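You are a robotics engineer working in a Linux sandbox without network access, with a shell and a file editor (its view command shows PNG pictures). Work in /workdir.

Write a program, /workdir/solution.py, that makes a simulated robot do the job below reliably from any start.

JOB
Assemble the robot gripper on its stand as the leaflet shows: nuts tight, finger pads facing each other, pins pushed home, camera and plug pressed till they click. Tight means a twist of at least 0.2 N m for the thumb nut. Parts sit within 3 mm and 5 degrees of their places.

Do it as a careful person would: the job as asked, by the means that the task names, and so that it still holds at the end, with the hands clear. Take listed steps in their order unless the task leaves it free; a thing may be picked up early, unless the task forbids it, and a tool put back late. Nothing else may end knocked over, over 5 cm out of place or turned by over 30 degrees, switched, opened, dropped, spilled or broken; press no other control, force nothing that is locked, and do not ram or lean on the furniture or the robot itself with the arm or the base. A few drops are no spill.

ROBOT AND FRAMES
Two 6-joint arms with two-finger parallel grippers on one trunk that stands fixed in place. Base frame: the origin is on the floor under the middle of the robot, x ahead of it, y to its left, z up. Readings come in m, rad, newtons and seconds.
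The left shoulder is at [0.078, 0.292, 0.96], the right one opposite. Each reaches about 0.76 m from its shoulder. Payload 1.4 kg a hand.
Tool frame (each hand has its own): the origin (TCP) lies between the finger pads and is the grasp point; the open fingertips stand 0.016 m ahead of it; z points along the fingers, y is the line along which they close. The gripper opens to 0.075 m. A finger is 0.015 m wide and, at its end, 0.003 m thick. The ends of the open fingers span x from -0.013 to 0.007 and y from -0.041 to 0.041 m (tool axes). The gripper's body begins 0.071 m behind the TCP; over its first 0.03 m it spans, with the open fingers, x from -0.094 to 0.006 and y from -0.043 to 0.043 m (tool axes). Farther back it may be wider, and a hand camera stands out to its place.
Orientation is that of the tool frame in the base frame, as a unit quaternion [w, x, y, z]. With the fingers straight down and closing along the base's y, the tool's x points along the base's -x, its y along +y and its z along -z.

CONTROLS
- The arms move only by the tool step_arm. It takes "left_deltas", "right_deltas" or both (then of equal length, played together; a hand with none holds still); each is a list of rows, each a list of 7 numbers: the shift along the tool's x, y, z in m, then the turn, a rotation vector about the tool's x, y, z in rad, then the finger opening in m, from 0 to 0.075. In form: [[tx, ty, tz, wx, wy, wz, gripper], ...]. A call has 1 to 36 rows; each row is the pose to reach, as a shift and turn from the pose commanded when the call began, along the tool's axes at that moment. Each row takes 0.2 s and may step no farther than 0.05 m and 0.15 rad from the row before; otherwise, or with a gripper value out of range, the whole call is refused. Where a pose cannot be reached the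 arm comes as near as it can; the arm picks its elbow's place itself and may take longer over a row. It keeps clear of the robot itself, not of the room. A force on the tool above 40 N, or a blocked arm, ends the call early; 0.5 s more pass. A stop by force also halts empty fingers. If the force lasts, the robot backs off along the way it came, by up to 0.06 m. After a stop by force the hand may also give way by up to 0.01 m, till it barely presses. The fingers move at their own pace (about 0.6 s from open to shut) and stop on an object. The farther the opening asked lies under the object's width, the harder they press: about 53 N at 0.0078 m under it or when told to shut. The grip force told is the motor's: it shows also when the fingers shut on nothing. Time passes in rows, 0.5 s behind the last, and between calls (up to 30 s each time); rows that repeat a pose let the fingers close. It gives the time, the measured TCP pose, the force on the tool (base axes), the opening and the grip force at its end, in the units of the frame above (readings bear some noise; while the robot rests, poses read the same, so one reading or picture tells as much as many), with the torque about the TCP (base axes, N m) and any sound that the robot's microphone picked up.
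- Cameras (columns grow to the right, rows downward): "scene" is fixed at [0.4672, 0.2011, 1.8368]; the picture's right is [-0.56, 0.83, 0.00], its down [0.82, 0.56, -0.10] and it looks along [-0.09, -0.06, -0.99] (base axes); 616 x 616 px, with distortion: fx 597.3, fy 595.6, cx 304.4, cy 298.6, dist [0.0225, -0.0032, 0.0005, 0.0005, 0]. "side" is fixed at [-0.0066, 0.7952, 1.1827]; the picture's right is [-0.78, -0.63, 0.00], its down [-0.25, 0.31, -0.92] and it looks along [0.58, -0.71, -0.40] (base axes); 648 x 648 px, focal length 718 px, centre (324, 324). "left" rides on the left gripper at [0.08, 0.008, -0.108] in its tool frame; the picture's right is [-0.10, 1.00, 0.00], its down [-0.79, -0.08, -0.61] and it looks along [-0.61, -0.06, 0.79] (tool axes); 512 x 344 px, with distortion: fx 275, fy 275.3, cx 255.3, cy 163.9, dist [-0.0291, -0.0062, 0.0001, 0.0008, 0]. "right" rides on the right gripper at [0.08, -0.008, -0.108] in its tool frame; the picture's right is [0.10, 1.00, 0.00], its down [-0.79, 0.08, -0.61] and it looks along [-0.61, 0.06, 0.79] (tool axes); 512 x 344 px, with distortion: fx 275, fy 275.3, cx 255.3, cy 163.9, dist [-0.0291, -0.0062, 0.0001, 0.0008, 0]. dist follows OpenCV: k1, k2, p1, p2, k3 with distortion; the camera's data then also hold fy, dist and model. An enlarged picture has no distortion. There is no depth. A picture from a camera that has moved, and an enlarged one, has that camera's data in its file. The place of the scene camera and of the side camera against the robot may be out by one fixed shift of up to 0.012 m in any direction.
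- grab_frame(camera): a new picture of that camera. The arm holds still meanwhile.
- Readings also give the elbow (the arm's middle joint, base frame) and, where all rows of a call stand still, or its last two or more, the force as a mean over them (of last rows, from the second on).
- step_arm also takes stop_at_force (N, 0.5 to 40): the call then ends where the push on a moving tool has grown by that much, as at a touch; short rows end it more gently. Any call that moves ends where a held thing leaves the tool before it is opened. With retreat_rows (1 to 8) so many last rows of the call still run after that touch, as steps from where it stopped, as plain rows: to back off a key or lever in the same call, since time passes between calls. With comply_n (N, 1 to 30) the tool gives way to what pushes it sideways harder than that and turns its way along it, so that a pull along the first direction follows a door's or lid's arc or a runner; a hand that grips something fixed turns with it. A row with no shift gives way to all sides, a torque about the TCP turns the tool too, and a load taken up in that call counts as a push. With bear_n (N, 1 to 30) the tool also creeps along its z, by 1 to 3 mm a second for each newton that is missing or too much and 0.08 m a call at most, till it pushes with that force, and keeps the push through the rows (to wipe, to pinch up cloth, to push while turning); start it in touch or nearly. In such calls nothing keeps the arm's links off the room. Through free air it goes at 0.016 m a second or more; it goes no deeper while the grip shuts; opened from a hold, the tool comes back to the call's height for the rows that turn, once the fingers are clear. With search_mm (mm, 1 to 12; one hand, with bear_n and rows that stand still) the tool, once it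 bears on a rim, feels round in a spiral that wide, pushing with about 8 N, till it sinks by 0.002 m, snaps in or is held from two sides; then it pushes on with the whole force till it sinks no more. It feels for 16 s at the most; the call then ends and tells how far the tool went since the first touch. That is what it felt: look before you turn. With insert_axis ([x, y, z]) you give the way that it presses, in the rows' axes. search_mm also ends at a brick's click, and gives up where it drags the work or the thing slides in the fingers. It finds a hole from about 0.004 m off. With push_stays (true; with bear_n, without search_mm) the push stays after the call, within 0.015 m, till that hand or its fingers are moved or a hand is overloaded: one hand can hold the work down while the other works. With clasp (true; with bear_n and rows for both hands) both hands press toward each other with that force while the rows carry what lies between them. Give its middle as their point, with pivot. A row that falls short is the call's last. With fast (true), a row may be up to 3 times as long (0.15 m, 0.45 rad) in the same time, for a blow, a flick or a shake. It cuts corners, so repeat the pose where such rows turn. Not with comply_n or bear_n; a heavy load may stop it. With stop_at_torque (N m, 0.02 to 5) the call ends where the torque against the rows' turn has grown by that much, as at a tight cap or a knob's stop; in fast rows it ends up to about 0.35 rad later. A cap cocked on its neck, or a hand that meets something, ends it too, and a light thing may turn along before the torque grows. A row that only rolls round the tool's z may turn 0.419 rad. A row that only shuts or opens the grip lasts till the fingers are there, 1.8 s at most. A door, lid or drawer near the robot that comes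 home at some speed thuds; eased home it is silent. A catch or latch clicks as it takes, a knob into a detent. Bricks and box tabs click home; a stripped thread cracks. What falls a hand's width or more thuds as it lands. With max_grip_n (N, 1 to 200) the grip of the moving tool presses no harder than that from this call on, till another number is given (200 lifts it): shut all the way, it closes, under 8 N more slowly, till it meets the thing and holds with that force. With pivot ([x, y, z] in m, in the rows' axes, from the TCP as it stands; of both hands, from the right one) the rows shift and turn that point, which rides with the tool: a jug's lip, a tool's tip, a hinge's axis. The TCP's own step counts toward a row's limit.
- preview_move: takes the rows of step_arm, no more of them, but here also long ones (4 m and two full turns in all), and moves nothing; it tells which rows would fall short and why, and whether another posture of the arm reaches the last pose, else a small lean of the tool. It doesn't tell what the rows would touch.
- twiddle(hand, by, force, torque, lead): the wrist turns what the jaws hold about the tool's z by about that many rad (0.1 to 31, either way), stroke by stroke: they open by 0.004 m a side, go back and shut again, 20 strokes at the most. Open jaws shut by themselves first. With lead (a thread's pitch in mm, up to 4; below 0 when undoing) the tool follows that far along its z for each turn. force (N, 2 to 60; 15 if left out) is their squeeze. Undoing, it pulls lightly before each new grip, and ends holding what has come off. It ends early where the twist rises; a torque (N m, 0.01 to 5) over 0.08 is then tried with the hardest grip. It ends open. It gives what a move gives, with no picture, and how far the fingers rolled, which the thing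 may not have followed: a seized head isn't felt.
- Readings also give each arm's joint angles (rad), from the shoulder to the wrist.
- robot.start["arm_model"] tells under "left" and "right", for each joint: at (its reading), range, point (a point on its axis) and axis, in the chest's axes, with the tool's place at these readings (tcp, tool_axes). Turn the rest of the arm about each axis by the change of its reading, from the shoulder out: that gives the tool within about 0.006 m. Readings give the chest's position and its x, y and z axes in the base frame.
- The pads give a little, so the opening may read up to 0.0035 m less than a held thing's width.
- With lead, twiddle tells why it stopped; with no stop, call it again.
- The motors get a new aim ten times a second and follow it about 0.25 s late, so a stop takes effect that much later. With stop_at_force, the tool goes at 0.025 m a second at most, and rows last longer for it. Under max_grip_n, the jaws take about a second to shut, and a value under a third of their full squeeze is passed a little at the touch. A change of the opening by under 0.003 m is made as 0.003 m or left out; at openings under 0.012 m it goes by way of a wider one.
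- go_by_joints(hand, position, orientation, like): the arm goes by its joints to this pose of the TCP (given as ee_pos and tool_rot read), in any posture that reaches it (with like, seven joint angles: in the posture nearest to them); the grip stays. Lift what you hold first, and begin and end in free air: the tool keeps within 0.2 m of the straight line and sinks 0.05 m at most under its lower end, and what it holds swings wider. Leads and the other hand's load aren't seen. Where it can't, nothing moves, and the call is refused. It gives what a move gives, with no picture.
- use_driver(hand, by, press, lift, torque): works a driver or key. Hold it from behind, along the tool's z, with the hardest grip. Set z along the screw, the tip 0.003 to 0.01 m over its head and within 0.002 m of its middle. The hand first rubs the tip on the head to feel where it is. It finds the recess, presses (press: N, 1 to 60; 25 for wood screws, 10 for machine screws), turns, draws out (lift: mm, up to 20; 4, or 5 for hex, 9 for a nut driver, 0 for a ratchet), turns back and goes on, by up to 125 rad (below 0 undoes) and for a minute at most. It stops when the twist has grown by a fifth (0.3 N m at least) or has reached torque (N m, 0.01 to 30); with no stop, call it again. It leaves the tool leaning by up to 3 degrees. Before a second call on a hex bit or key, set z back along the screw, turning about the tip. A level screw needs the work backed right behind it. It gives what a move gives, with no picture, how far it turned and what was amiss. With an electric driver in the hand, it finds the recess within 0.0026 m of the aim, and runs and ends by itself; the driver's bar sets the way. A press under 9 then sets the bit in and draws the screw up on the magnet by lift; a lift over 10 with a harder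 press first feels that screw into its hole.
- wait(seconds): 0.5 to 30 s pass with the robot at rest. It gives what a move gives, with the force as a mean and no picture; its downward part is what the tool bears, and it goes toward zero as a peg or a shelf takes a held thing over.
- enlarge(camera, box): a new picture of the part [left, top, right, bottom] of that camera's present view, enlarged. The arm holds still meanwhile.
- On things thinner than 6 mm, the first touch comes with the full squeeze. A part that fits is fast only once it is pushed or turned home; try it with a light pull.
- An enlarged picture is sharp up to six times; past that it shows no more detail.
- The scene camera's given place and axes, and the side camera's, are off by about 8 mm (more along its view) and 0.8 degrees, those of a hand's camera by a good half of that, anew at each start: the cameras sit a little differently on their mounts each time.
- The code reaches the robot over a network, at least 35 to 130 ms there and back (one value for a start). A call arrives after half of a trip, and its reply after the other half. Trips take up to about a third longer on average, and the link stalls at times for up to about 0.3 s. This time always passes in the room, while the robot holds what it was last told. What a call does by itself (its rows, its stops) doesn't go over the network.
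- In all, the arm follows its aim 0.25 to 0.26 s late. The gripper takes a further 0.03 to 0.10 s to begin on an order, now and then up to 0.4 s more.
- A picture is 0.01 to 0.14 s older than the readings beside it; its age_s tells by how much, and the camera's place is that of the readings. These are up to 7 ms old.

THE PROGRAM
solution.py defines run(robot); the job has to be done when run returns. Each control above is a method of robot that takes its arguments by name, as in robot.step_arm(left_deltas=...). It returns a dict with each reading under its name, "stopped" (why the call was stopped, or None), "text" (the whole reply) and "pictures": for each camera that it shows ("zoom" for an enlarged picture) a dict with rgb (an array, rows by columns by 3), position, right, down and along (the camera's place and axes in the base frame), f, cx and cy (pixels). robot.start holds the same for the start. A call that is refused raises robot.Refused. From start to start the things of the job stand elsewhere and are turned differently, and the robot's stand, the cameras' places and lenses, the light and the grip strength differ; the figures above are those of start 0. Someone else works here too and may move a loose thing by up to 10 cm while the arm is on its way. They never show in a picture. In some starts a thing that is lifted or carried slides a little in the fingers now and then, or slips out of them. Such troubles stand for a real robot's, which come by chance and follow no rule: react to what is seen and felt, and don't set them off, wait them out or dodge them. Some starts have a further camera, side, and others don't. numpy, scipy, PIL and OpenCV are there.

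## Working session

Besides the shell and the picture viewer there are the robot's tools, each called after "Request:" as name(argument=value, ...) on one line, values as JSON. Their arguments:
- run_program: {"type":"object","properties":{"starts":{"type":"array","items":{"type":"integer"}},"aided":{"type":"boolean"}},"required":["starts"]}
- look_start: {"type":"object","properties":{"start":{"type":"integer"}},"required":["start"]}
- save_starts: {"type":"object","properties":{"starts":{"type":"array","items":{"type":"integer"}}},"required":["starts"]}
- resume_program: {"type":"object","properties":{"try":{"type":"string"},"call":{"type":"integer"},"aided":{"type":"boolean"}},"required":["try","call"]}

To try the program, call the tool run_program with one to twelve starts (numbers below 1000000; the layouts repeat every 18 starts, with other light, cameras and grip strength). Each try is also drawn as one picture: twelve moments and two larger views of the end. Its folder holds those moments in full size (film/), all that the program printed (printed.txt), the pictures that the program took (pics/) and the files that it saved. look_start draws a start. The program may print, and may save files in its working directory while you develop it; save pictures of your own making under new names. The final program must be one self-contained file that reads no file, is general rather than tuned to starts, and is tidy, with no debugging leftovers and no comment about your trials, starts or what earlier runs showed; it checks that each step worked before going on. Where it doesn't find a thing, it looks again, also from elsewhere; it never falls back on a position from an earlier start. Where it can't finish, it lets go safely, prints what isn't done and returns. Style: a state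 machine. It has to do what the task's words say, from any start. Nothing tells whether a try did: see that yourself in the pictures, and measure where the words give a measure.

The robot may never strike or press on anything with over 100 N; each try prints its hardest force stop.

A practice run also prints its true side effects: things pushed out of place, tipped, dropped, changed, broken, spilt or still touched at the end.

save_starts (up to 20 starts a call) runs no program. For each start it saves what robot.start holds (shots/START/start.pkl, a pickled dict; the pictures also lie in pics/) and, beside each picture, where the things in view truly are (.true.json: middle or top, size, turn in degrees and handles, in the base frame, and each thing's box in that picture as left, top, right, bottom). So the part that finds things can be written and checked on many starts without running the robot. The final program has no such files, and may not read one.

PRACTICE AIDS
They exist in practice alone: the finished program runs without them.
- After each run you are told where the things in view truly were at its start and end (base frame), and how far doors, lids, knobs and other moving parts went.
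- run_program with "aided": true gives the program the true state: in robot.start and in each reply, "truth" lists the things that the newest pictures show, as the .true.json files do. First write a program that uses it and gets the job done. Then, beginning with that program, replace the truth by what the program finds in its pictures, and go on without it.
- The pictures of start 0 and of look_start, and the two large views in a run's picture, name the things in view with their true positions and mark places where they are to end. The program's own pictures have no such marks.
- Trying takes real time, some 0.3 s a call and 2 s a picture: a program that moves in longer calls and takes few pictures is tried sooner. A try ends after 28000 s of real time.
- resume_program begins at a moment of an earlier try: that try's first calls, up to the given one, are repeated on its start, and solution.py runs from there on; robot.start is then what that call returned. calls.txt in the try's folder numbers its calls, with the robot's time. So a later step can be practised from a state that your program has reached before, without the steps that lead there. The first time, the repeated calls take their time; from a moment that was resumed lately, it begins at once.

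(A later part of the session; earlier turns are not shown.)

```bash
cd /workdir; cat src/k_plan.py src/z_dev.py; cat exp.py
```

```text
# ---------------------------------------------------------------- planning

GAP = 3.5 * MM


def shifted(way, T):
    return pose(way) @ T


def crowding(clearances, wanted):
    """What it costs to come as near as that to hard things and to piles."""
    hard, piles = clearances[:2]
    return (2 * ramp(hard, wanted, 0) ** 2 + 30 * ramp(hard, 1.5 * MM, -2 * MM) ** 2 + np.where(hard < -2 * MM, 1e3, 0)
            + 2 * ramp(piles, wanted, 0) ** 2 + 12 * ramp(piles, 0, -0.01))


def strain(room):
    """What it costs to come as near as that to the arm's limits."""
    return np.where(room > 0.04, 1.2 * ramp(room, 0.25, 0.04) ** 2, 1e3)


def route(world, hand, goal, opening=0.0):
    """The corners of a clear way through the joints' space to some joint readings, and its cost."""
    load = hand.held and apply(hand.held.local, hand.held.shape.cloud[::2])

    def leg(a, b):
        if (key := (a.tobytes(), b.tobytes())) not in legs:
            postures = hand.spaced([a, b], 0.015)
            hard, piles, top = world.clearance(*hand.balls(postures, max(opening, hand.opening), load), hand.held)
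            costs = 1 + 6 * crowding((np.minimum(hard, top), piles), 0.03)
            if hand.held:
                costs += 3 * ~world.room.on_bench(hand.kinematics.frames(postures)[-1][:, :3, 3], 0.04)
            legs[key] = 0.015 * costs.sum()
        return legs[key]

    def ways_out(q):
        fold = np.array([q[0], *hand.folded(0)[1:5], q[5]])
        lifted, room = hand.kinematics.solve(np.array([pose(EZ * h) for h in (0.04, 0.1)]) @ hand.kinematics.frames(q)[-1])
        ways = [[]] + [[q + s * (fold - q)] for s in (0.25, 0.5, 1)]
        return ways + [[lifted[0]] + way for way in ways[:3]] * bool(room[0] > 0.02) + [[lifted[1]]] * bool(room[1] > 0.02)

    legs, best = {}, (np.inf, None)
    paths = [[hand.q, *out, *back[::-1], goal] for out in ways_out(hand.q) for back in ways_out(goal)]
    tips = [hand.kinematics.frames(np.array(path))[-1][:, :3, 3] for path in paths]
    lengths = [np.linalg.norm(np.diff(tip, axis=0), axis=1).sum() for tip in tips]
    for k in np.argsort(lengths):
        cost = 0.0
        for a, b in zip(paths[k], paths[k][1:]):
            cost += leg(a, b) if max(cost, lengths[k]) < best[0] else np.inf
        best = min(best, (cost, paths[k]), key=lambda entry: entry[0])
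    return best[1], best[0]


def view_posture(world, hand, target, distance, azimuth=None):
    """Joint readings from which the hand's camera has a point in view (along an azimuth, if given), and a cost."""
    aim = rot(EY * -20 * DEG) @ EZ
    R = np.array([hand_down(yaw * DEG) @ rot(EY * tilt * DEG) for yaw in range(-180, 180, 15) for tilt in range(-30, 25, 10)])
    scales = np.repeat([1, 1.2, 1.45, 1.75], len(R))
    T = np.tile(np.eye(4), (len(scales), 1, 1))
    T[:, :3, :3] = np.tile(R, (4, 1, 1))
    sight = T[:, :3, :3] @ aim
    T[:, :3, 3] = target - sight * distance * scales[:, None] - T[:, :3, :3] @ hand.mount[:3, 3]
    q, room = hand.reach(T)
    cost = strain(room - 0.06) + 3 * (scales - 1) + 2 * (sight[:, 2] + 0.8) ** 2 + 0.1 * np.abs(q - hand.q).sum(1)
    if azimuth is not None:
        cost += 3 * np.linalg.norm(sight[:, :2] - 0.6 * rot(EZ * azimuth)[:2, 0], axis=1)
    order = np.argsort(cost)[:80]
    hard, piles, top = world.clearance(*hand.balls(q[order], OPEN))
    cost = cost[order] + 3 * crowding((np.minimum(hard - 0.02, top - 0.05), piles), 0.04)
    return q[order[cost.argmin()]], cost.min()


class Grasps:
    """Ways to hold a part: the tool's pose in its frame, the width, the way to draw back, a cost."""

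    def __init__(self, kind, rows):
        self.pose, self.width, self.cost = (np.array(column) for column in zip(*rows))
        clouds = [apply(inv(G), kind.shape.cloud) for G in self.pose]
        self.back = np.array([(TIP + 14) * MM - X[np.abs(X[:, 0]) < 0.03, 2].min(initial=0.01) for X in clouds]).clip(0, 0.06)
        self.balls = np.array([apply(G, GRIPPER.balls(w + 2 * GAP)[:, :3]) for G, w, _ in rows], np.float32)
        self.radii = GRIPPER.balls(OPEN)[:, 3]


@functools.lru_cache(None)
def ways_to_hold(kind):
    rows = []
    for axis, width, middle, dislike in kind.grips:
        snug = GRIPPER.balls(width * MM + 2 * MM)
        for y in (axis, -axis):
            for turn in np.arange(36) * 10 * DEG:
                z = rot(y * turn) @ -EZ
                for depth in (3.5, 5, 7, 10, 13):
                    G = pose(np.array(middle) * MM, np.stack([np.cross(y, z), y, z], 1)) @ pose((EZ * (depth - TIP) - EX) * MM)
                    if (kind.shape.distance(apply(G, snug[:, :3])) - 1.5 * snug[:, 3]).min() > 0.3 * MM:
                        rows.append((G, width * MM, dislike + 1.2 * ramp(depth, 11, 3) ** 2))
    return rows


class Place:
    """Where a part may be taken or left: poses that come to the same, the way out, turns to make there, costs."""

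    def __init__(self, poses, out, turns=(), cost=0.0):
        self.poses, self.out, self.turns, self.costs = poses, out, turns, np.broadcast_to(cost, len(poses))

    def tool_poses(self, T, G, back):
        """The tool at the place, on the way out with the part, drawn back without it, and turned."""
        at, drawn = T @ G, np.array(G)
        drawn[..., :3, 3] -= G[..., :3, 2] * np.asarray(back)[..., None]
        return np.stack([at, shifted(self.out, at), T @ drawn] + [T @ turned(EZ * a) @ G for a in self.turns], -3)


class Plan:
    """The cheapest way to bring a part to a place: which hand takes it how, and where it goes next.

    Where no grasp suits both ends, the part is set down once or twice on the way and taken anew. `ghosts` will
    be there by the time the part goes in; with `aside` it is set down first, out of their way.
    """

    def __init__(self, world, thing, step, banned=(), ghosts=(), aside=False):
        self.world, self.thing, self.step, self.banned, self.ghosts, self.aside = world, thing, step, banned, ghosts, aside
        self.places, self.entries, self.cost, self.checked = [], [], np.zeros(0), np.zeros(0, bool)
        holder = next((hand for hand in world.hands if hand.held is thing), None)
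        self.grasps = Grasps(thing.kind, ways_to_hold(thing.kind) + ([(inv(thing.local), holder.opening + MM, 0)] if holder else []))
        if holder:
            self.places.append(None)
            self.entries.append((0, world.hands.index(holder), len(self.grasps.pose) - 1, thing.T))
            self.cost, self.checked = np.zeros(1), np.ones(1, bool)
        else:
            skews = np.array([0] if thing.kind.spin == 0 and abs(thing.T[2, 2]) > 0.9 else [0, 8, -8, 16, -16, 28, -28])
            poses = [turned(EZ * skew * DEG, thing.middle) @ thing.T @ twin for skew in skews for twin in thing.kind.twins()]
            self._add([Place(poses, EZ * 0.035, cost=np.repeat(skews, len(poses) // len(skews)) ** 2 / 80)])
        self._add([step.place()])
        self.total, chain = self._search()
        if self.total > 7:
            self._add(self._rests())
            self.total, chain = self._search()
        if chain:
            (_, hand, grasp, start), (place, _, _, self.end) = self.entries[chain[0]], self.entries[chain[1]]
            self.hand, self.final, self.skew = world.hands[hand], place == 1, inv(thing.T) @ start
            self.grasp, self.width, self.back = self.grasps.pose[grasp], self.grasps.width[grasp], self.grasps.back[grasp]

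    def _add(self, places):
        grasps, costs = self.grasps, [self.cost]
        for place in places:
            for T, extra in zip(place.poses, place.costs):
                down = -grasps.pose[:, :3, 2] @ T[2, :3]
                ids = np.flatnonzero((down > -0.1) & (np.abs(grasps.pose[:, :3, 1] @ T[2, :3]) < 0.75))
                top = (grasps.balls[ids] @ T[2, :3].astype(np.float32) - grasps.radii).min(1) + T[2, 3] - BENCH
                ids, top = ids[top > 0.4 * MM], top[top > 0.4 * MM]
                if not len(ids):
                    continue
                poses = place.tool_poses(T, grasps.pose[ids], grasps.back[ids])
                base = (extra + grasps.cost[ids] / 2 + 0.6 * ramp(top, 3 * MM, 0) ** 2 + (8 if place.turns else 0.8) * (1 - down[ids])
                        + 6 * (grasps.pose[ids, :3, 1] @ T[2, :3]) ** 2)
                for k, hand in enumerate(self.world.hands):
                    cost = base + strain(hand.reach(poses)[1].min(1))
                    for other, tool in self.banned:
                        alike = np.abs(poses[:, 0, :3] - tool[:3]) < [0.3, 0.3, 0.3, 0.03]
                        cost += 3 * (other is hand) * alike.all((1, 2))
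                    self.entries += [(len(self.places), k, g, T) for g in ids[cost < 100]]
                    costs.append(cost[cost < 100])
            self.places.append(place)
        self.cost = np.concatenate(costs)
        self.checked = np.concatenate([self.checked, np.zeros(len(self.cost) - len(self.checked), bool)])

    def _rests(self):
        """Free places on the bench to set the part down in."""
        world, kind = self.world, self.thing.kind
        spots = np.stack(np.meshgrid(np.arange(0.2, 0.62, 0.015), np.arange(-0.5, 0.5, 0.015), [BENCH + 0.01]), -1)
        spots = spots.reshape(-1, 3)
        spots = spots[world.room.on_bench(spots, 0.03 + 0.3 * kind.radius)]
        free = np.minimum(*world.clearance(spots[:, None] + EZ * [[0], [0.03]], 0.0, self.thing, 0.08)[:2])
        beside = np.abs(apply(inv(world.stand.T), spots)[:, :2] - [0, -0.025]) - [0.09, 0.075]
        free = np.minimum(free, np.linalg.norm(beside.clip(0), axis=1))
        away = np.array([np.linalg.norm((spots - hand.kinematics.foot)[:, :2], axis=1) for hand in world.hands])
        worth = free.clip(None, 0.07) - 0.3 * (away.min(0) - 0.42).clip(0) - 0.1 * (away.max(0) - 0.45).clip(0)
        places = []
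        for _ in range(8):
            spot = spots[worth.argmax()]
            worth[np.linalg.norm(spots - spot, axis=1) < 0.06] = -1
            for up in kind.set_downs:
                upright = abs(up[2]) == 1
                for yaw in np.arange(1 if upright and not kind.spin else 12 // (kind.spin if upright else 1)) * 30 * DEG:
                    T = kind.resting(up, yaw, spot)
                    places.append(Place([T @ twin for twin in kind.twins()], EZ * 0.035, cost=2.0))
        return places

    def _search(self):
        """Find the cheapest chain of entries, checking for room only those that promise to be part of it."""
        if not self.entries:
            return np.inf, None
        place, hand, grasp = np.array([entry[:3] for entry in self.entries]).T
        hold = hand * len(self.grasps.pose) + grasp
        for _ in range(400):
            resting, rounds = np.where(np.arange(len(self.places)) == 0, 0, np.inf), []
            for k in range(3 if len(self.places) > 2 else 1):
                taken, held = resting[place] + self.cost, np.full(2 * len(self.grasps.pose), np.inf)
                np.minimum.at(held, hold, taken)
                left, resting = held[hold] + self.cost, np.full(len(self.places), np.inf)
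                np.minimum.at(resting, place, left)
                resting[:2 if self.aside and k == 0 else 1] = np.inf
                rounds.append((resting[1], taken, left))
            last = int(np.argmin([entry[0] for entry in rounds]))
            if rounds[last][0] > 60:
                break
            chain, at = [], 1
            for _, taken, left in rounds[last::-1]:
                leave = np.where(place == at, left, np.inf).argmin()
                take = np.where(hold == hold[leave], taken, np.inf).argmin()
                chain, at = [take, leave] + chain, place[take]
            if self.checked[chain].all():
                return rounds[last][0], chain
            for k, entry in enumerate(chain):
                if not self.checked[entry]:
                    rivals = np.flatnonzero((place == place[entry]) & ~self.checked)
                    rivals = rivals[np.argsort(rounds[k // 2][2][rivals] if k % 2 else self.cost[rivals])[:8]]
                    self._check(np.union1d(rivals, entry))
        return np.inf, None

    def _unseen(self, hand, T, tool):
        """The share of the part that other things hide from the hand's camera just before it goes in."""
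        out = pose(self.places[1].out * 0.8)
        solids = [solid for thing in (*self.world.things, *self.ghosts) if thing is not self.thing
                  and np.linalg.norm(thing.middle - T[:3, 3]) < 0.15 for solid in moved(thing.shape.solids, thing.T)]
        return hidden(apply(out @ T, self.thing.shape.cloud[::3]), (out @ tool @ hand.mount)[:3, 3], solids).mean()

    def _check(self, ids):
        balls = []
        for k in ids:
            place, hand, grasp, T = self.entries[k]
            hand = self.world.hands[hand]
            poses = self.places[place].tool_poses(T, self.grasps.pose[grasp], self.grasps.back[grasp])
            poses = np.concatenate([poses, [between(poses[0], other, 0.4) for other in poses[1:]]])
            balls.append(hand.balls(hand.reach(poses)[0], self.grasps.width[grasp] + 2 * GAP, at=poses))
            if place == 1:
                self.cost[k] += 8 * self._unseen(hand, T, poses[0])
            if place > 1:
                spot = apply(T, self.thing.shape.cloud)
                self.cost[k] += crowding(self.world.clearance(spot[None], 6 * MM, self.thing), 0.01)[0]
                self.cost[k] += 1e3 * (not self.world.room.on_bench(spot, 0.005).all())
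        ghosts = () if self.aside and place == 0 else self.ghosts
        clear = self.world.clearance(np.concatenate([X for X, _ in balls]), balls[0][1], self.thing, ghosts=ghosts)
        self.cost[ids] += crowding([d.reshape(len(ids), -1).min(1) for d in clear], 0.009)
        self.checked[ids] = True


# ================================================================ DEV
import os, pickle, time, sys, traceback, glob
np.set_printoptions(precision=3, suppress=True, linewidth=200)
LOG = open("log.txt", "w", buffering=1)
def log(*a): print(f"[{DEV['calls']}|{time.time()-DEV['t0']:.0f}]", *a, file=LOG)
DEV = {'calls': 0, 't0': time.time(), 'n': 0}
class Counting:
    def __init__(s, robot): s._r = robot
    def __getattr__(s, k):
        v = getattr(s._r, k)
        if k in ('start', 'Refused'): return v
        def call(**kw):
            r = v(**kw); DEV['calls'] += 1
            if k not in ('enlarge', 'grab_frame'):
                h = 'left' if 'left_deltas' in kw or kw.get('hand') == 'left' else 'right'
                rows = kw.get(h + '_deltas')
                o = {a: b for a, b in kw.items() if not a.endswith('_deltas')}
                extra = [l for l in r['text'].split('\n') if not l.startswith(('left_', 'right_', 'time', 'chest'))]
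                log('  ', k.replace('step_arm', 'mv'), h[0], len(rows or ()), (np.array(rows[-1]) * [1e3, 1e3, 1e3, 57.3, 57.3, 57.3, 1e3]).round(1) if rows else '', o or '', 'F', r.get(h + '_mean force', r[h + '_wrist_force']), 'M', r[h + '_wrist_torque'], 'o', round(r[h + '_opening'] * 1e3, 1), r[h + '_grasp_force'], 'STOP ' + str(r['stopped']) if r['stopped'] else '', ' '.join(l for l in extra if 'allow a turn' not in l and l != r['stopped'])[:300])
            return r
        return call
def _shared():
    d = {}
    for k, v in globals().items():
        if isinstance(v, Kind): d[k] = v; d[k + '.shape'] = v.shape
        elif isinstance(v, type) and v.__module__ == Kind.__module__: d[k] = v
    return d
def save_state(job, name):
    ids = {id(v): k for k, v in _shared().items()}; ids[id(job.world.scene.robot)] = 'robot'
    class P(pickle.Pickler):
        def persistent_id(s, o): return ids.get(id(o))
    w = job.world; room = w.room
    for e in [w.scene, *w.eyes.values()]: e.kept = []
    keep = room and (room.cells, room.voxels, room.maps)
    if room: room.cells = room.voxels = room.maps = None
    with open(f"ck_{DEV['calls']}_{name}.pkl", 'wb') as f: P(f).dump((DEV['calls'], job))
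    if room: room.cells, room.voxels, room.maps = keep
def load_state(path, robot):
    d = _shared(); d['robot'] = robot
    class U(pickle.Unpickler):
        def persistent_load(s, k): return d[k]
    DEV['calls'], job = U(open(path, 'rb')).load()
    room = job.world.room
    if room: room.cells = room._grid(room.CELL, [1, 1, 0])[:, :, 0]; room.voxels = room._grid(room.VOXEL, [1, 1, 1])
    return job
def overlay(fit, name):
    pic, s = fit.picture, fit.sight
    im = (255 * (pic.raw / 255.) ** 0.8).astype(np.uint8)
    if len(s.X) and s.found is not None:
        for p, w, k in zip(s.project(fit.M)[0], s.misses(fit.M, 1.5)[1], s.kind):
            x, y = np.round(p).astype(int)
            if 0 <= x < im.shape[1] and 0 <= y < im.shape[0]: im[y:y + 2, x:x + 2] = ((0, 255, 0) if k != CREASE else (0, 255, 255)) if w > 0.3 else (255, 0, 255)
    os.makedirs('ov', exist_ok=True); DEV['n'] += 1
    cv2.imwrite(f"ov/{DEV['n']:04d}_{DEV['calls']}_{name}.jpg", im[..., ::-1], [cv2.IMWRITE_JPEG_QUALITY, 92])
_fit = World.fit
def fit_logged(s, eye, frame, shape, blockers):
    M0 = frame.seen_from(eye.frame)[0]; sd = np.sqrt(np.diag(frame.doubt(eye.frame)))
    f = _fit(s, eye, frame, shape, blockers)
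    name = frame.kind.name.split()[-1] + str(s.things.index(frame) if frame in s.things else '') if hasattr(frame, 'kind') else 'jaws'
    if f is not None:
        if DEV.get('rec') and name != 'jaws' and f.support > 0.25: pickle.dump((frame.kind.name, f.picture.raw, f.picture.f, f.picture.centre, f.picture.table, f.M, frame.doubt(eye.frame), blockers, eye.name, frame.parent is not None), open('fits.pkl', 'ab'))
        overlay(f, eye.name + '_' + name); d = difference(M0, f.M)
        log(f"  fit#{DEV['n']} {eye.name} {name} sup {f.support:.2f} like {f.likeness:.2f} shown {f.shown*1e3:.0f} sur {f.surprise:.0f} z{f.picture.f/eye.lens.f:.1f} d", (d * [1e3, 1e3, 1e3, 57.3, 57.3, 57.3]).round(1), f"sd {np.linalg.norm(sd[:3])*1e3:.1f} {np.linalg.norm(sd[3:])*57.3:.1f}")
    return f
World.fit = fit_logged
_cand = World.candidates
def cand_logged(s, eye, kinds, *a, **k):
    out = _cand(s, eye, kinds, *a, **k)
    log('cand', eye.name, ' | '.join(f"{kd.name.split()[-1]} {m:.2f} {apply(T, kd.middle)[:2]}" for m, kd, T in out[:6]))
    return out
World.candidates = cand_logged
_send = Hand.send
def send_logged(s, aims, *a, **k):
    before = s.aim, s.q
    r = _send(s, aims, *a, **k)
    pickle.dump(dict(hand=s.name, before=before, aims=np.array(aims), q=s.q, sag=s.sag, W=np.r_[s.force @ s.told[:3, :3], 0, 0, 0], J=s.kinematics.jacobian(s.q), stop=r['stopped'], call=DEV['calls'], o=s.opening), open('moves.pkl', 'ab'))
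    return r
Hand.send = send_logged
def off(A, B): return (difference(A, B) * [1e3, 1e3, 1e3, 57.3, 57.3, 57.3]).round(1)
def report(job):
    for t in job.world.things: log(t.kind.name, t.middle, f"yaw {heading(t.T[:3,0])/DEG:.1f} up", t.T[2, :3].round(2), f"trust {t.trust:.2f} label {t.label:.2f}")
    for h in job.world.hands: log(h.name, 'off', h.joints.errors[:6] / DEG, 'tool', difference(pose(), h.tool.local)[:3] / MM, 'cam', difference(h.mount, h.camera.local)[:3] / MM)
def drive(job, state, until=lambda job, state: False):
    while state and not until(job, state):
        if state.__name__ in ('choose', 'bring'): save_state(job, state.__name__)
        log('STATE', state.__name__); state = state()
    save_state(job, 'end')
def resume(run, calls, robot):
    return upgrade(load_state(glob.glob(f'/workdir/runs/{run:03d}_*/ck_{calls}_*')[0], robot), robot)
def upgrade(job, robot):
    job.robot = robot
    for s, n in zip(job.steps, leaflet()):
        s.seat, s.depth, s.push, s.turns = n.seat, n.depth, n.push, n.turns
        for k, v in vars(n).items(): vars(s).setdefault(k, v)
    for t in job.world.things: vars(t).setdefault('explained', np.zeros(3))
    for k, v in dict(banned=[], sought=set(), lost_at=None, taken_from=None).items(): vars(job).setdefault(k, v)
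    return job
def run(robot):
    robot = Counting(robot)
    try:
        exec(open('/workdir/exp.py').read(), {**globals(), 'robot': robot})
    except Exception:
        traceback.print_exc(file=LOG); print(traceback.format_exc()[-600:])
job=resume(22,574,robot);w=job.world
DEV['rec']=1
w.room.see(w.picture(w.scene),w.scene.frame.T)
drive(job,job.choose)
```

```bash
cd /workdir; cat src/d_pic.py; cat tools/ed.py tools/sh.sh tools/ov.py tools/dev.py; ls runs | tail -8; ls runs/025*/ | head -30
```

```text
# ---------------------------------------------------------------- pictures

BORDER = 30


def ramp(x, low, high):
    return np.clip((x - low) / (high - low), 0, 1)


def tints(rgb):
    """How green, how warm and how light each colour value is."""
    logs = np.log(rgb + 6)
    return logs[..., 1] - (logs[..., 0] + logs[..., 2]) / 2, logs[..., 0] - logs[..., 2], rgb.mean(-1)


def colour_shares(rgb, table):
    """How much each colour value looks like each of COLOURS, given the tints of the bench top."""
    green, warm, light = tints(rgb)
    fade = light / (light + 6)
    green, warm = green - (table[0] - 0.1) * fade, warm - (table[1] + 0.06) * fade
    hue = green / warm.clip(0.1)
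    top = ramp(green, 0.035, 0.06) * ramp(green, 0.4, 0.25) * ramp(light, 12, 25)
    top = top * ramp(warm - green, 0.04, -0.04) * ramp(warm, -0.45, -0.3)
    gold = ramp(warm, 0.12, 0.35) * ramp(hue, 0.12, 0.22)
    red = ramp(warm, 0.25, 0.5) * ramp(hue, -0.12, -0.28)
    orange = ramp(warm, 0.45, 0.75) * ramp(hue, 0.24, 0.14) * ramp(hue, -0.26, -0.14)
    plain = (1 - top) * ramp(np.abs(warm), 0.5, 0.3)
    return np.stack([top, ramp(-warm, 0.35, 0.6), red, gold, np.maximum(gold, 0.6 * ramp(light, 215, 240)), orange,
                     plain * ramp(light / table[2], 0.4, 0.8), plain * ramp(light / table[2], 1.05, 0.7),
                     np.maximum(plain, 0.5 * top)])


class Picture:
    """A picture without distortion. Pixel (0, 0) is the middle of the first pixel."""

    def __init__(self, shot):
        rgb = np.ascontiguousarray(shot["rgb"])
        self.f, self.centre = float(shot["f"]), np.array([shot["cx"], shot["cy"]], float) - 0.5
        self.size = np.array(rgb.shape[1::-1])
        if any(shot.get("dist", ())):
            given = np.array([[self.f, 0, self.centre[0]], [0, shot["fy"], self.centre[1]], [0, 0, 1]])
            wanted = np.array([[self.f, 0, self.centre[0]], [0, self.f, self.centre[1]], [0, 0, 1]])
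            maps = cv2.initUndistortRectifyMap(given, np.array(shot["dist"], float), None, wanted,
                                               tuple(int(n) for n in self.size), cv2.CV_32FC1)
            rgb = cv2.remap(rgb, *maps, cv2.INTER_CUBIC, borderMode=cv2.BORDER_REPLICATE)
        U, _, V = np.linalg.svd(np.array([shot["right"], shot["down"], shot["along"]]).T)
        self.told = pose(shot["position"], U @ V)
        self.raw = rgb
        self.rgb = cv2.GaussianBlur(rgb.astype(np.float32), (0, 0), 0.6)
        self.table = [0.11, -0.03, 155.0]
        self._maps = {}

    def read_table(self, spots):
        """Take the bench top's tints from pixels of which most show it; tells whether there were enough."""
        spots = spots[self.inside(spots, 2)]
        if len(spots) < 60:
            return False
        green, warm, light = tints(self.sample(spots[:, None], cv2.blur(self.rgb, (5, 5)))[:, 0])
        likely = (light > 50) & (green > 0.02) & (green < 0.3) & (np.abs(warm) < 0.45)
        if likely.sum() < max(50, 0.3 * len(spots)):
            return False
        likely &= green > np.percentile(green[likely], 70) - 0.04
        self.table = [float(np.median(tint[likely])) for tint in (green, warm, light)]
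        return True

    def pixels(self, X):
        """Where points given in the camera's frame show."""
        return X[..., :2] / np.maximum(X[..., 2:], 1e-3) * self.f + self.centre

    def ray(self, uv):
        uv = (np.asarray(uv, float) - self.centre) / self.f
        return np.concatenate([uv, np.ones_like(uv[..., :1])], -1)

    def inside(self, uv, margin=0):
        return ((uv >= margin) & (uv <= self.size - 1 - margin)).all(-1)

    def sample(self, uv, image=None):
        flat = uv.reshape(len(uv), -1, 2).astype(np.float32)
        image = self.rgb if image is None else image
        out = cv2.remap(image, flat, None, cv2.INTER_LINEAR, borderMode=cv2.BORDER_REPLICATE)
        return out.reshape(uv.shape[:-1] + image.shape[2:])

    def maps(self, shrink):
        """At 1 / shrink of the size, with a border: a map for each colour, then for edges in six directions."""
        if shrink not in self._maps:
            small = cv2.resize(self.rgb, None, fx=1 / shrink, fy=1 / shrink, interpolation=cv2.INTER_AREA)
            logs = np.log(small + 15)
            light = logs.mean(2, keepdims=True)
            both = np.concatenate([light, 1.5 * (logs - light)], 2)
            gx, gy = cv2.Sobel(both, cv2.CV_32F, 1, 0) / 4, cv2.Sobel(both, cv2.CV_32F, 0, 1) / 4
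            xx, xy, yy = (gx * gx).sum(2), (gx * gy).sum(2), (gy * gy).sum(2)
            strength = (xx + yy) / (xx + yy + 0.15 ** 2) / (xx + yy + 1e-9)
            edges = [cv2.GaussianBlur(strength * ((xx - yy) * math.cos(2 * a) + 2 * xy * math.sin(2 * a)), (0, 0), 0.7)
                     for a in np.arange(6) * math.pi / 6]
            maps = np.concatenate([colour_shares(small, self.table), edges]).astype(np.float32)
            self._maps[shrink] = np.pad(maps, ((0, 0), (BORDER, BORDER), (BORDER, BORDER)))
        return self._maps[shrink]


class Sight:
    """One shape as one picture should show it, for its pose M in the camera's frame."""

    def __init__(self, picture, shape, M, blockers=(), spacing=3.0):
        self.picture, self.shape = picture, shape
        self.eye = inv(M)[:3, 3]
        self.blockers = moved(blockers, inv(M))
        self.scale = picture.f / max(apply(M, shape.rows[::20, :3].mean(0))[2], 0.05)
        skip = max(int(spacing / (shape.step * MM * self.scale)), 1)
        X, tangent, across, kind, colour, weight = visible_edges(shape, self.eye, self.blockers, skip)
        C = apply(M, X)
        keep = (C[:, 2] > 0.02) & picture.inside(picture.pixels(C), 3)
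        self.framed = keep.mean() if len(keep) else 0.0
        self.X, self.kind, self.colour, self.weight = X[keep], kind[keep], colour[keep], weight[keep]
        self.tangent, self.across = tangent[keep], across[keep]
        self.length = skip * shape.step * MM
        self.found = None

    def project(self, M):
        """Pixels of the edge samples, and the edges' outward normals in the picture."""
        C = apply(M, self.X)
        uv = self.picture.pixels(C)
        along = self.picture.pixels(C + 1e-4 * self.tangent @ M[:3, :3].T) - uv
        out = self.picture.pixels(C + 1e-4 * self.across @ M[:3, :3].T) - uv
        n = along[:, ::-1] * [1, -1]
        n *= np.sign((n * out).sum(1, keepdims=True)) / (np.linalg.norm(n, axis=1, keepdims=True) + 1e-12)
        return uv, n

    def paint(self, M):
        """Pixels on the faces that show, and the colours that they should have."""
        faces = self.shape.faces
        view = self.eye - faces[:, :3]
        faces = faces[(faces[:, 3:6] * view).sum(1) > 0.2 * np.linalg.norm(view, axis=1)]
        faces = faces[::max(len(faces) // 150, 1)]
        faces = faces[~hidden(faces[:, :3] + faces[:, 3:6] * 0.4 * MM, self.eye, self.shape.solids + self.blockers)]
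        spots = self.picture.pixels(apply(M, faces[:, :3]))
        shown = self.picture.inside(spots)
        return spots[shown], faces[shown, 6].astype(int)

    def likeness(self, M):
        """How well the colours fit, each colour that shows counting about alike."""
        spots, tint = self.paint(M)
        if not len(spots):
            return 0.0
        share = colour_shares(self.picture.sample(spots[:, None])[:, 0], self.picture.table)[tint, np.arange(len(tint))]
        weight = 1 / np.sqrt(np.bincount(tint)[tint] + 4) * np.where(tint == METAL, 0.5, 1)
        return float(share @ weight / weight.sum())

    def motion(self, M):
        """For each sample: how its two pixel numbers change with a small shift and turn of the shape."""
        C = apply(M, self.X)
        rows = np.concatenate([np.broadcast_to(np.eye(2), (len(C), 2, 2)), -C[:, :2, None] / C[:, 2:, None]], 2)
        push = rows * self.picture.f / C[:, 2:, None] @ M[:3, :3]
        return np.concatenate([push, np.cross(self.X[:, None], push)], 2)

    def probes(self, M, shrink):
        """Places, map numbers and weights whose weighted sum of map values tells how well the shape fits."""
        uv, n = self.project(M)
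        way = np.round(np.arctan2(n[:, 1], n[:, 0]) / (math.pi / 6)).astype(int) % 6
        spots, tint = self.paint(M)
        rim = (self.kind == OUTLINE) & (self.colour != METAL)
        return (np.vstack([uv, spots, uv[rim] + n[rim] * 2.0 * shrink]),
                np.concatenate([way + len(COLOURS), tint, self.colour[rim]]),
                np.concatenate([1.5 * self.weight / max(self.weight.sum(), 1), np.full(len(spots), 0.6 / max(len(spots), 1)),
                                np.full(rim.sum(), -0.4 / max(len(uv), 1))]))

    def look(self, M, reach):
        """Look for picture edges up to `reach` pixels to both sides of each sample."""
        uv, n = self.project(M)
        if not len(uv):
            self.found = uv, n, np.zeros((0, 1)), np.zeros((0, 1))
            return
        steps = np.arange(-int(reach) - 4, int(reach) + 5)
        line = uv[:, None] + steps[:, None] * n[:, None]
        side = n[:, None, ::-1] * [1, -1]
        profile = sum(self.picture.sample(line + k * side) for k in (-1.5, 0, 1.5)) / 3
        change = profile[:, 2:] - profile[:, :-2]
        mean = cv2.blur(profile, (9, 1))[:, 1:-1] + 15
        tone = mean / np.linalg.norm(mean, axis=2, keepdims=True)
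        lighter = (change * tone).sum(2)
        tinted = (change * change).sum(2) - lighter ** 2
        power = np.sqrt(lighter ** 2 + 4 * tinted.clip(0)) / np.linalg.norm(mean, axis=2)
        before, here, after = power[:, 2:-4], power[:, 3:-3], power[:, 4:-2]
        offset = steps[4:-4] + 0.5 * (before - after) / np.minimum(before - 2 * here + after, -1e-6)
        merit = here ** 2 / (here ** 2 + 0.07 ** 2) * (1 + 0.5 * here.clip(0, 0.6)) / 1.3
        shares = colour_shares(profile, self.picture.table)
        share = shares[self.colour, np.arange(len(uv))]
        inner, outer = share[:, 2:-6], share[:, 6:-2]
        outline, mark = (self.kind == OUTLINE)[:, None], (self.kind == MARK)[:, None]
        leaves_table = (shares[TABLE, :, 7:-1] - shares[TABLE, :, 1:-7]).clip(0) * outline * ramp(here, 0.015, 0.04)
        merit = (merit + 0.75 * (1 - merit) * leaves_table) * ((here > before) & (here >= after))
        vivid = ((self.colour > TABLE) & (self.colour < WHITE))[:, None]
        plain = ((self.colour == WHITE) | (self.colour == BLACK))[:, None]
        merit = merit * np.where(outline & vivid, (0.15 + 0.85 * inner) * (1 - 0.6 * outer), 1)
        merit = merit * np.where(outline & plain, (0.4 + 0.6 * inner) * (1 - 0.4 * outer), 1)
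        merit = merit * np.where(mark & (lighter[:, 3:-3] < 0), 0.3, 1) * self.picture.inside(line[:, 4:-4], 2)
        best = np.argsort(-merit, 1)[:, :4]
        self.found = uv, n, np.take_along_axis(offset, best, 1).clip(-99, 99), np.take_along_axis(merit, best, 1)

    def misses(self, M, width):
        """For each sample: how far the likeliest picture edge lies from it (pixels), and its weight."""
        uv, n, offset, merit = self.found
        miss = offset - ((self.picture.pixels(apply(M, self.X)) - uv) * n).sum(1, keepdims=True)
        weight = merit / (1 + (miss / width) ** 2) ** 2
        pick = weight.argmax(1)[:, None]
        return np.take_along_axis(miss, pick, 1)[:, 0], np.take_along_axis(weight, pick, 1)[:, 0]

    def support(self, M, width):
        """The share of the edges that the picture bears out."""
        return float(self.misses(M, width)[1] @ self.weight / max(self.weight.sum(), 1)) if len(self.X) else 0.0

    def equations(self, M, width):
        """Normal equations for a small shift and turn of the shape in its own frame."""
        if len(self.X) < 4:
            return np.zeros((6, 6)), np.zeros(6)
        miss, weight = self.misses(M, width)
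        J = (self.found[1][:, :, None] * self.motion(M)).sum(1)
        noise = (0.15 * MM * self.scale) ** 2 + 0.3 ** 2 + (0.25 * width) ** 2
        weight = weight * self.weight / noise * min(self.length / (6 * MM), 1)
        return (J * weight[:, None]).T @ J, J.T @ (weight * miss)


def nudge(T, d):
    """The pose T shifted and turned by the six numbers d in its own frame."""
    return T @ pose(d[:3], rot(d[3:6]))


def adjoint(T):
    """Carries a small motion given in the frame T over to T's parent frame."""
    R, (x, y, z) = T[:3, :3], T[:3, 3]
    A = np.zeros((6, 6))
    A[:3, :3] = A[3:, 3:] = R
    A[:3, 3:] = np.array([[0, -z, y], [z, 0, -x], [-y, x, 0]]) @ R
    return A


def shift_scores(picture, probes, reach, shrink):
    """The score of a set of probes for each shift of the picture within `reach` steps of `shrink` pixels."""
    maps = picture.maps(shrink)
    uv, layer, weight = probes
    at = np.round((uv + 0.5) / shrink - 0.5).astype(int) + BORDER - reach
    good = (at >= 0).all(1) & (at[:, 0] < maps.shape[2] - 2 * reach) & (at[:, 1] < maps.shape[1] - 2 * reach)
    windows = np.lib.stride_tricks.sliding_window_view(maps, (2 * reach + 1,) * 2, (1, 2))
    return np.tensordot(weight[good].astype(np.float32), windows[layer[good], at[good, 1], at[good, 0]], 1)
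def sub(f,a,b):
    f='/workdir/src/'+f;s=open(f).read(); assert s.count(a)>=1,(f,a); open(f,'w').write(s.replace(a,b,1))
def between(f,a,b,new):
    f='/workdir/src/'+f;s=open(f).read(); i=s.index(a); j=s.index(b,i) if b else len(s); open(f,'w').write(s[:i]+new+s[j:])
#!/bin/bash
# sh.sh RUN [regex] : states and key lines
grep -E "${2:-PLAN|STATE| at |seat|down|STOP|Error|File|sound|click}" /workdir/runs/$(printf %03d $1)_*/log.txt | sed 's/  */ /g' | cut -c1-${3:-170}
import sys,glob
sys.path.insert(0,'/workdir/tools')
from mont import mont
d=sorted(glob.glob(f'/workdir/runs/{int(sys.argv[1]):03d}_*'))[0] if sys.argv[1].isdigit() else sys.argv[1]
fs=[glob.glob(f'{d}/ov/{int(n):04d}_*')[0] for n in sys.argv[4:]]
mont(fs,'/workdir/v/a.png',int(sys.argv[2]),float(sys.argv[3]),[f.split('/')[-1][:-4] for f in fs])
import pickle,sys,time,json,glob
sys.path.insert(0,'/workdir/tools')
from mont import mont
for _f in sorted(glob.glob('/workdir/src/[a-y]_*.py')): exec(compile(open(_f).read(),_f,'exec'))
np.set_printoptions(precision=3,suppress=True,linewidth=200)
def draw(pic,fits,scale=1,gamma=0.7):
    im=cv2.resize((255*(pic.raw/255.)**gamma).astype(np.uint8),None,fx=scale,fy=scale,interpolation=cv2.INTER_CUBIC)
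    for f in fits:
        s,M=f.sight,f.M
        if not len(s.X): continue
        uv,n=s.project(M)
        w=s.misses(M,1.5)[1] if s.found is not None else np.ones(len(uv))
        for p,ww,k in zip(uv,w,s.kind):
            q=np.round((p+0.5)*scale-0.5).astype(int)
            if 0<=q[0]<im.shape[1]-1 and 0<=q[1]<im.shape[0]-1:
                im[q[1]:q[1]+2,q[0]:q[0]+2]=((0,255,0) if k!=CREASE else (0,255,255)) if ww>0.3 else (255,0,255)
    return im
class Fake:
    """scene camera from stored tiles"""
    def __init__(s,n):
        s.start,s.z=pickle.load(open(f'/workdir/data/s{n}.pkl','rb'));s.full=s.z[0][3];s.count=0
        s.f=s.full['f']*4;s.c=np.array([s.full['cx'],s.full['cy']])*4+100;s.m=np.zeros((2664,2664,3),np.uint8)
        for e in s.z:
            if e[1]=='tile':
                p=e[3];k=s.f/p['f'];A=np.array([[k,0,s.c[0]-.5-k*(p['cx']-.5)],[0,k,s.c[1]-.5-k*(p['cy']-.5)]])
                cv2.warpAffine(cv2.copyMakeBorder(p['rgb'],6,6,6,6,cv2.BORDER_REPLICATE),A-np.array([[0,0,6*k],[0,0,6*k]]),(2664,2664),s.t(),cv2.INTER_CUBIC)
                w=cv2.warpAffine(np.full((628,628),255,np.uint8),A-np.array([[0,0,6*k],[0,0,6*k]]),(2664,2664))
                w2=cv2.warpAffine(np.full((616,616),255,np.uint8),A,(2664,2664))
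                mk=((w==255)&(s.m.max(2)==0))|(w2==255);s.m[mk]=s._t[mk]
    def t(s):
        s._t=np.zeros_like(s.m);return s._t
    def grab_frame(s,camera): return {'pictures':{camera:s.full}}
    def enlarge(s,camera,box):
        s.count+=1
        k=616/(box[2]-box[0])/4;c=(np.array([s.full['cx'],s.full['cy']])-box[:2])*k*4
        A=np.array([[k,0,c[0]-.5-k*(s.c[0]-.5)],[0,k,c[1]-.5-k*(s.c[1]-.5)]])
        p={kk:s.full[kk] for kk in('position','right','down','along')};p.update(f=s.f*k,cx=c[0],cy=c[1],rgb=cv2.warpAffine(s.m,A,(616,616),flags=cv2.INTER_CUBIC))
        return {'pictures':{'zoom':p}}
def truth(n):
    T=[]
    for f in glob.glob(f'/workdir/shots/{n%18}/pics/*.true.json'):
        j=json.load(open(f));j=j if isinstance(j,list) else j.get('things',j)
        for t in j:
            if not any(t['name']==u['name'] and np.allclose(t['centre'],u['centre'],atol=.003) for u in T): T.append(t)
    return T
import io
def load(path):
    src=open('/workdir/src/z_dev.py').read()
    src=src[src.index('def _shared'):src.index('def overlay')]
    globals().setdefault('DEV',{});exec(src,globals());return load_state(path,None)
def room_pic(w):
    r=w.room;r._build();tb,tp=r.maps;low,high=r.low,r.high
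    h=((tp[:,:,:r.air.shape[2]]==0)*np.arange(1,r.air.shape[2]+1)).max(2)
    h=cv2.resize(h.astype(np.uint8),r.floor.shape[::-1],interpolation=cv2.INTER_NEAREST)
    im=np.zeros(r.floor.shape+(3,),np.uint8);im[r.floor]=(60,110,70);im[tb<=0]=(200,200,200)
    im[h>0]=cv2.applyColorMap((h*9).astype(np.uint8),cv2.COLORMAP_JET)[...,::-1][h>0]
    f=lambda X:((X[...,:2]-r.LOW[:2])/r.CELL).astype(int)
    for t in w.things:
        a=f(apply(inv(r.T)@t.T,t.shape.cloud)).clip(0,np.array(im.shape[:2])-1);im[a[:,0],a[:,1]]=(255,255,0) if t.trust>0.1 else (255,0,255)
    a,b=f(low),f(high);cv2.rectangle(im,(int(a[1]),int(a[0])),(int(b[1]),int(b[0])),(255,255,255))
    return np.ascontiguousarray(im.transpose(1,0,2)[::-1])
def why(p,k):
    place,hand,grasp,T=p.entries[k];w=p.world;h=w.hands[hand];g=p.grasps
    poses=p.places[place].tool_poses(T,g.pose[grasp],g.back[grasp]);q,room=h.reach(poses)
    X,r=h.balls(q,g.width[grasp]+2*GAP,at=poses);c=w.clearance(X,r,p.thing)
    flat=X.reshape(-1,3);R=np.tile(r,len(X));who=[((t.shape.distance(apply(inv(t.T),flat))-R).min(),t.kind.name) for t in w.things if t is not p.thing]+[((w.room.distances(flat)[0]-R).min(),'room')]
    return f'   pl{place} {h.name} cost {p.cost[k]:.1f} g {g.cost[grasp]:.1f} z {poses[0,:3,2].round(2)} room {room.min():.2f} hard {c[0].min()*1e3:.1f} {min(who)[1]} pile {c[1].min()*1e3:.1f} top {c[2].min()*1e3:.1f}'
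def why_all(p):
    for pl in (0,1):
        ids=np.array([k for k,e in enumerate(p.entries) if e[0]==pl],int)
        if len(ids):
            un=ids[~p.checked[ids]]
            for k in range(0,len(un),50): p._check(un[k:k+50])
            print('  n',len(ids),'ok',(p.cost[ids]<20).sum(),why(p,ids[p.cost[ids].argmin()]))
        else: print('  none',pl)
018_start0
019_start0
020_start0
021_start0
022_start0
023_start0
024_start0
025_start0
calls.txt
ck_1068_choose.pkl
ck_1108_choose.pkl
ck_575_choose.pkl
ck_581_choose.pkl
ck_600_bring.pkl
ck_662_choose.pkl
ck_835_choose.pkl
ck_851_choose.pkl
film
film.png
fits.pkl
log.txt
moves.pkl
ov
pics
printed.txt
solution.py
```

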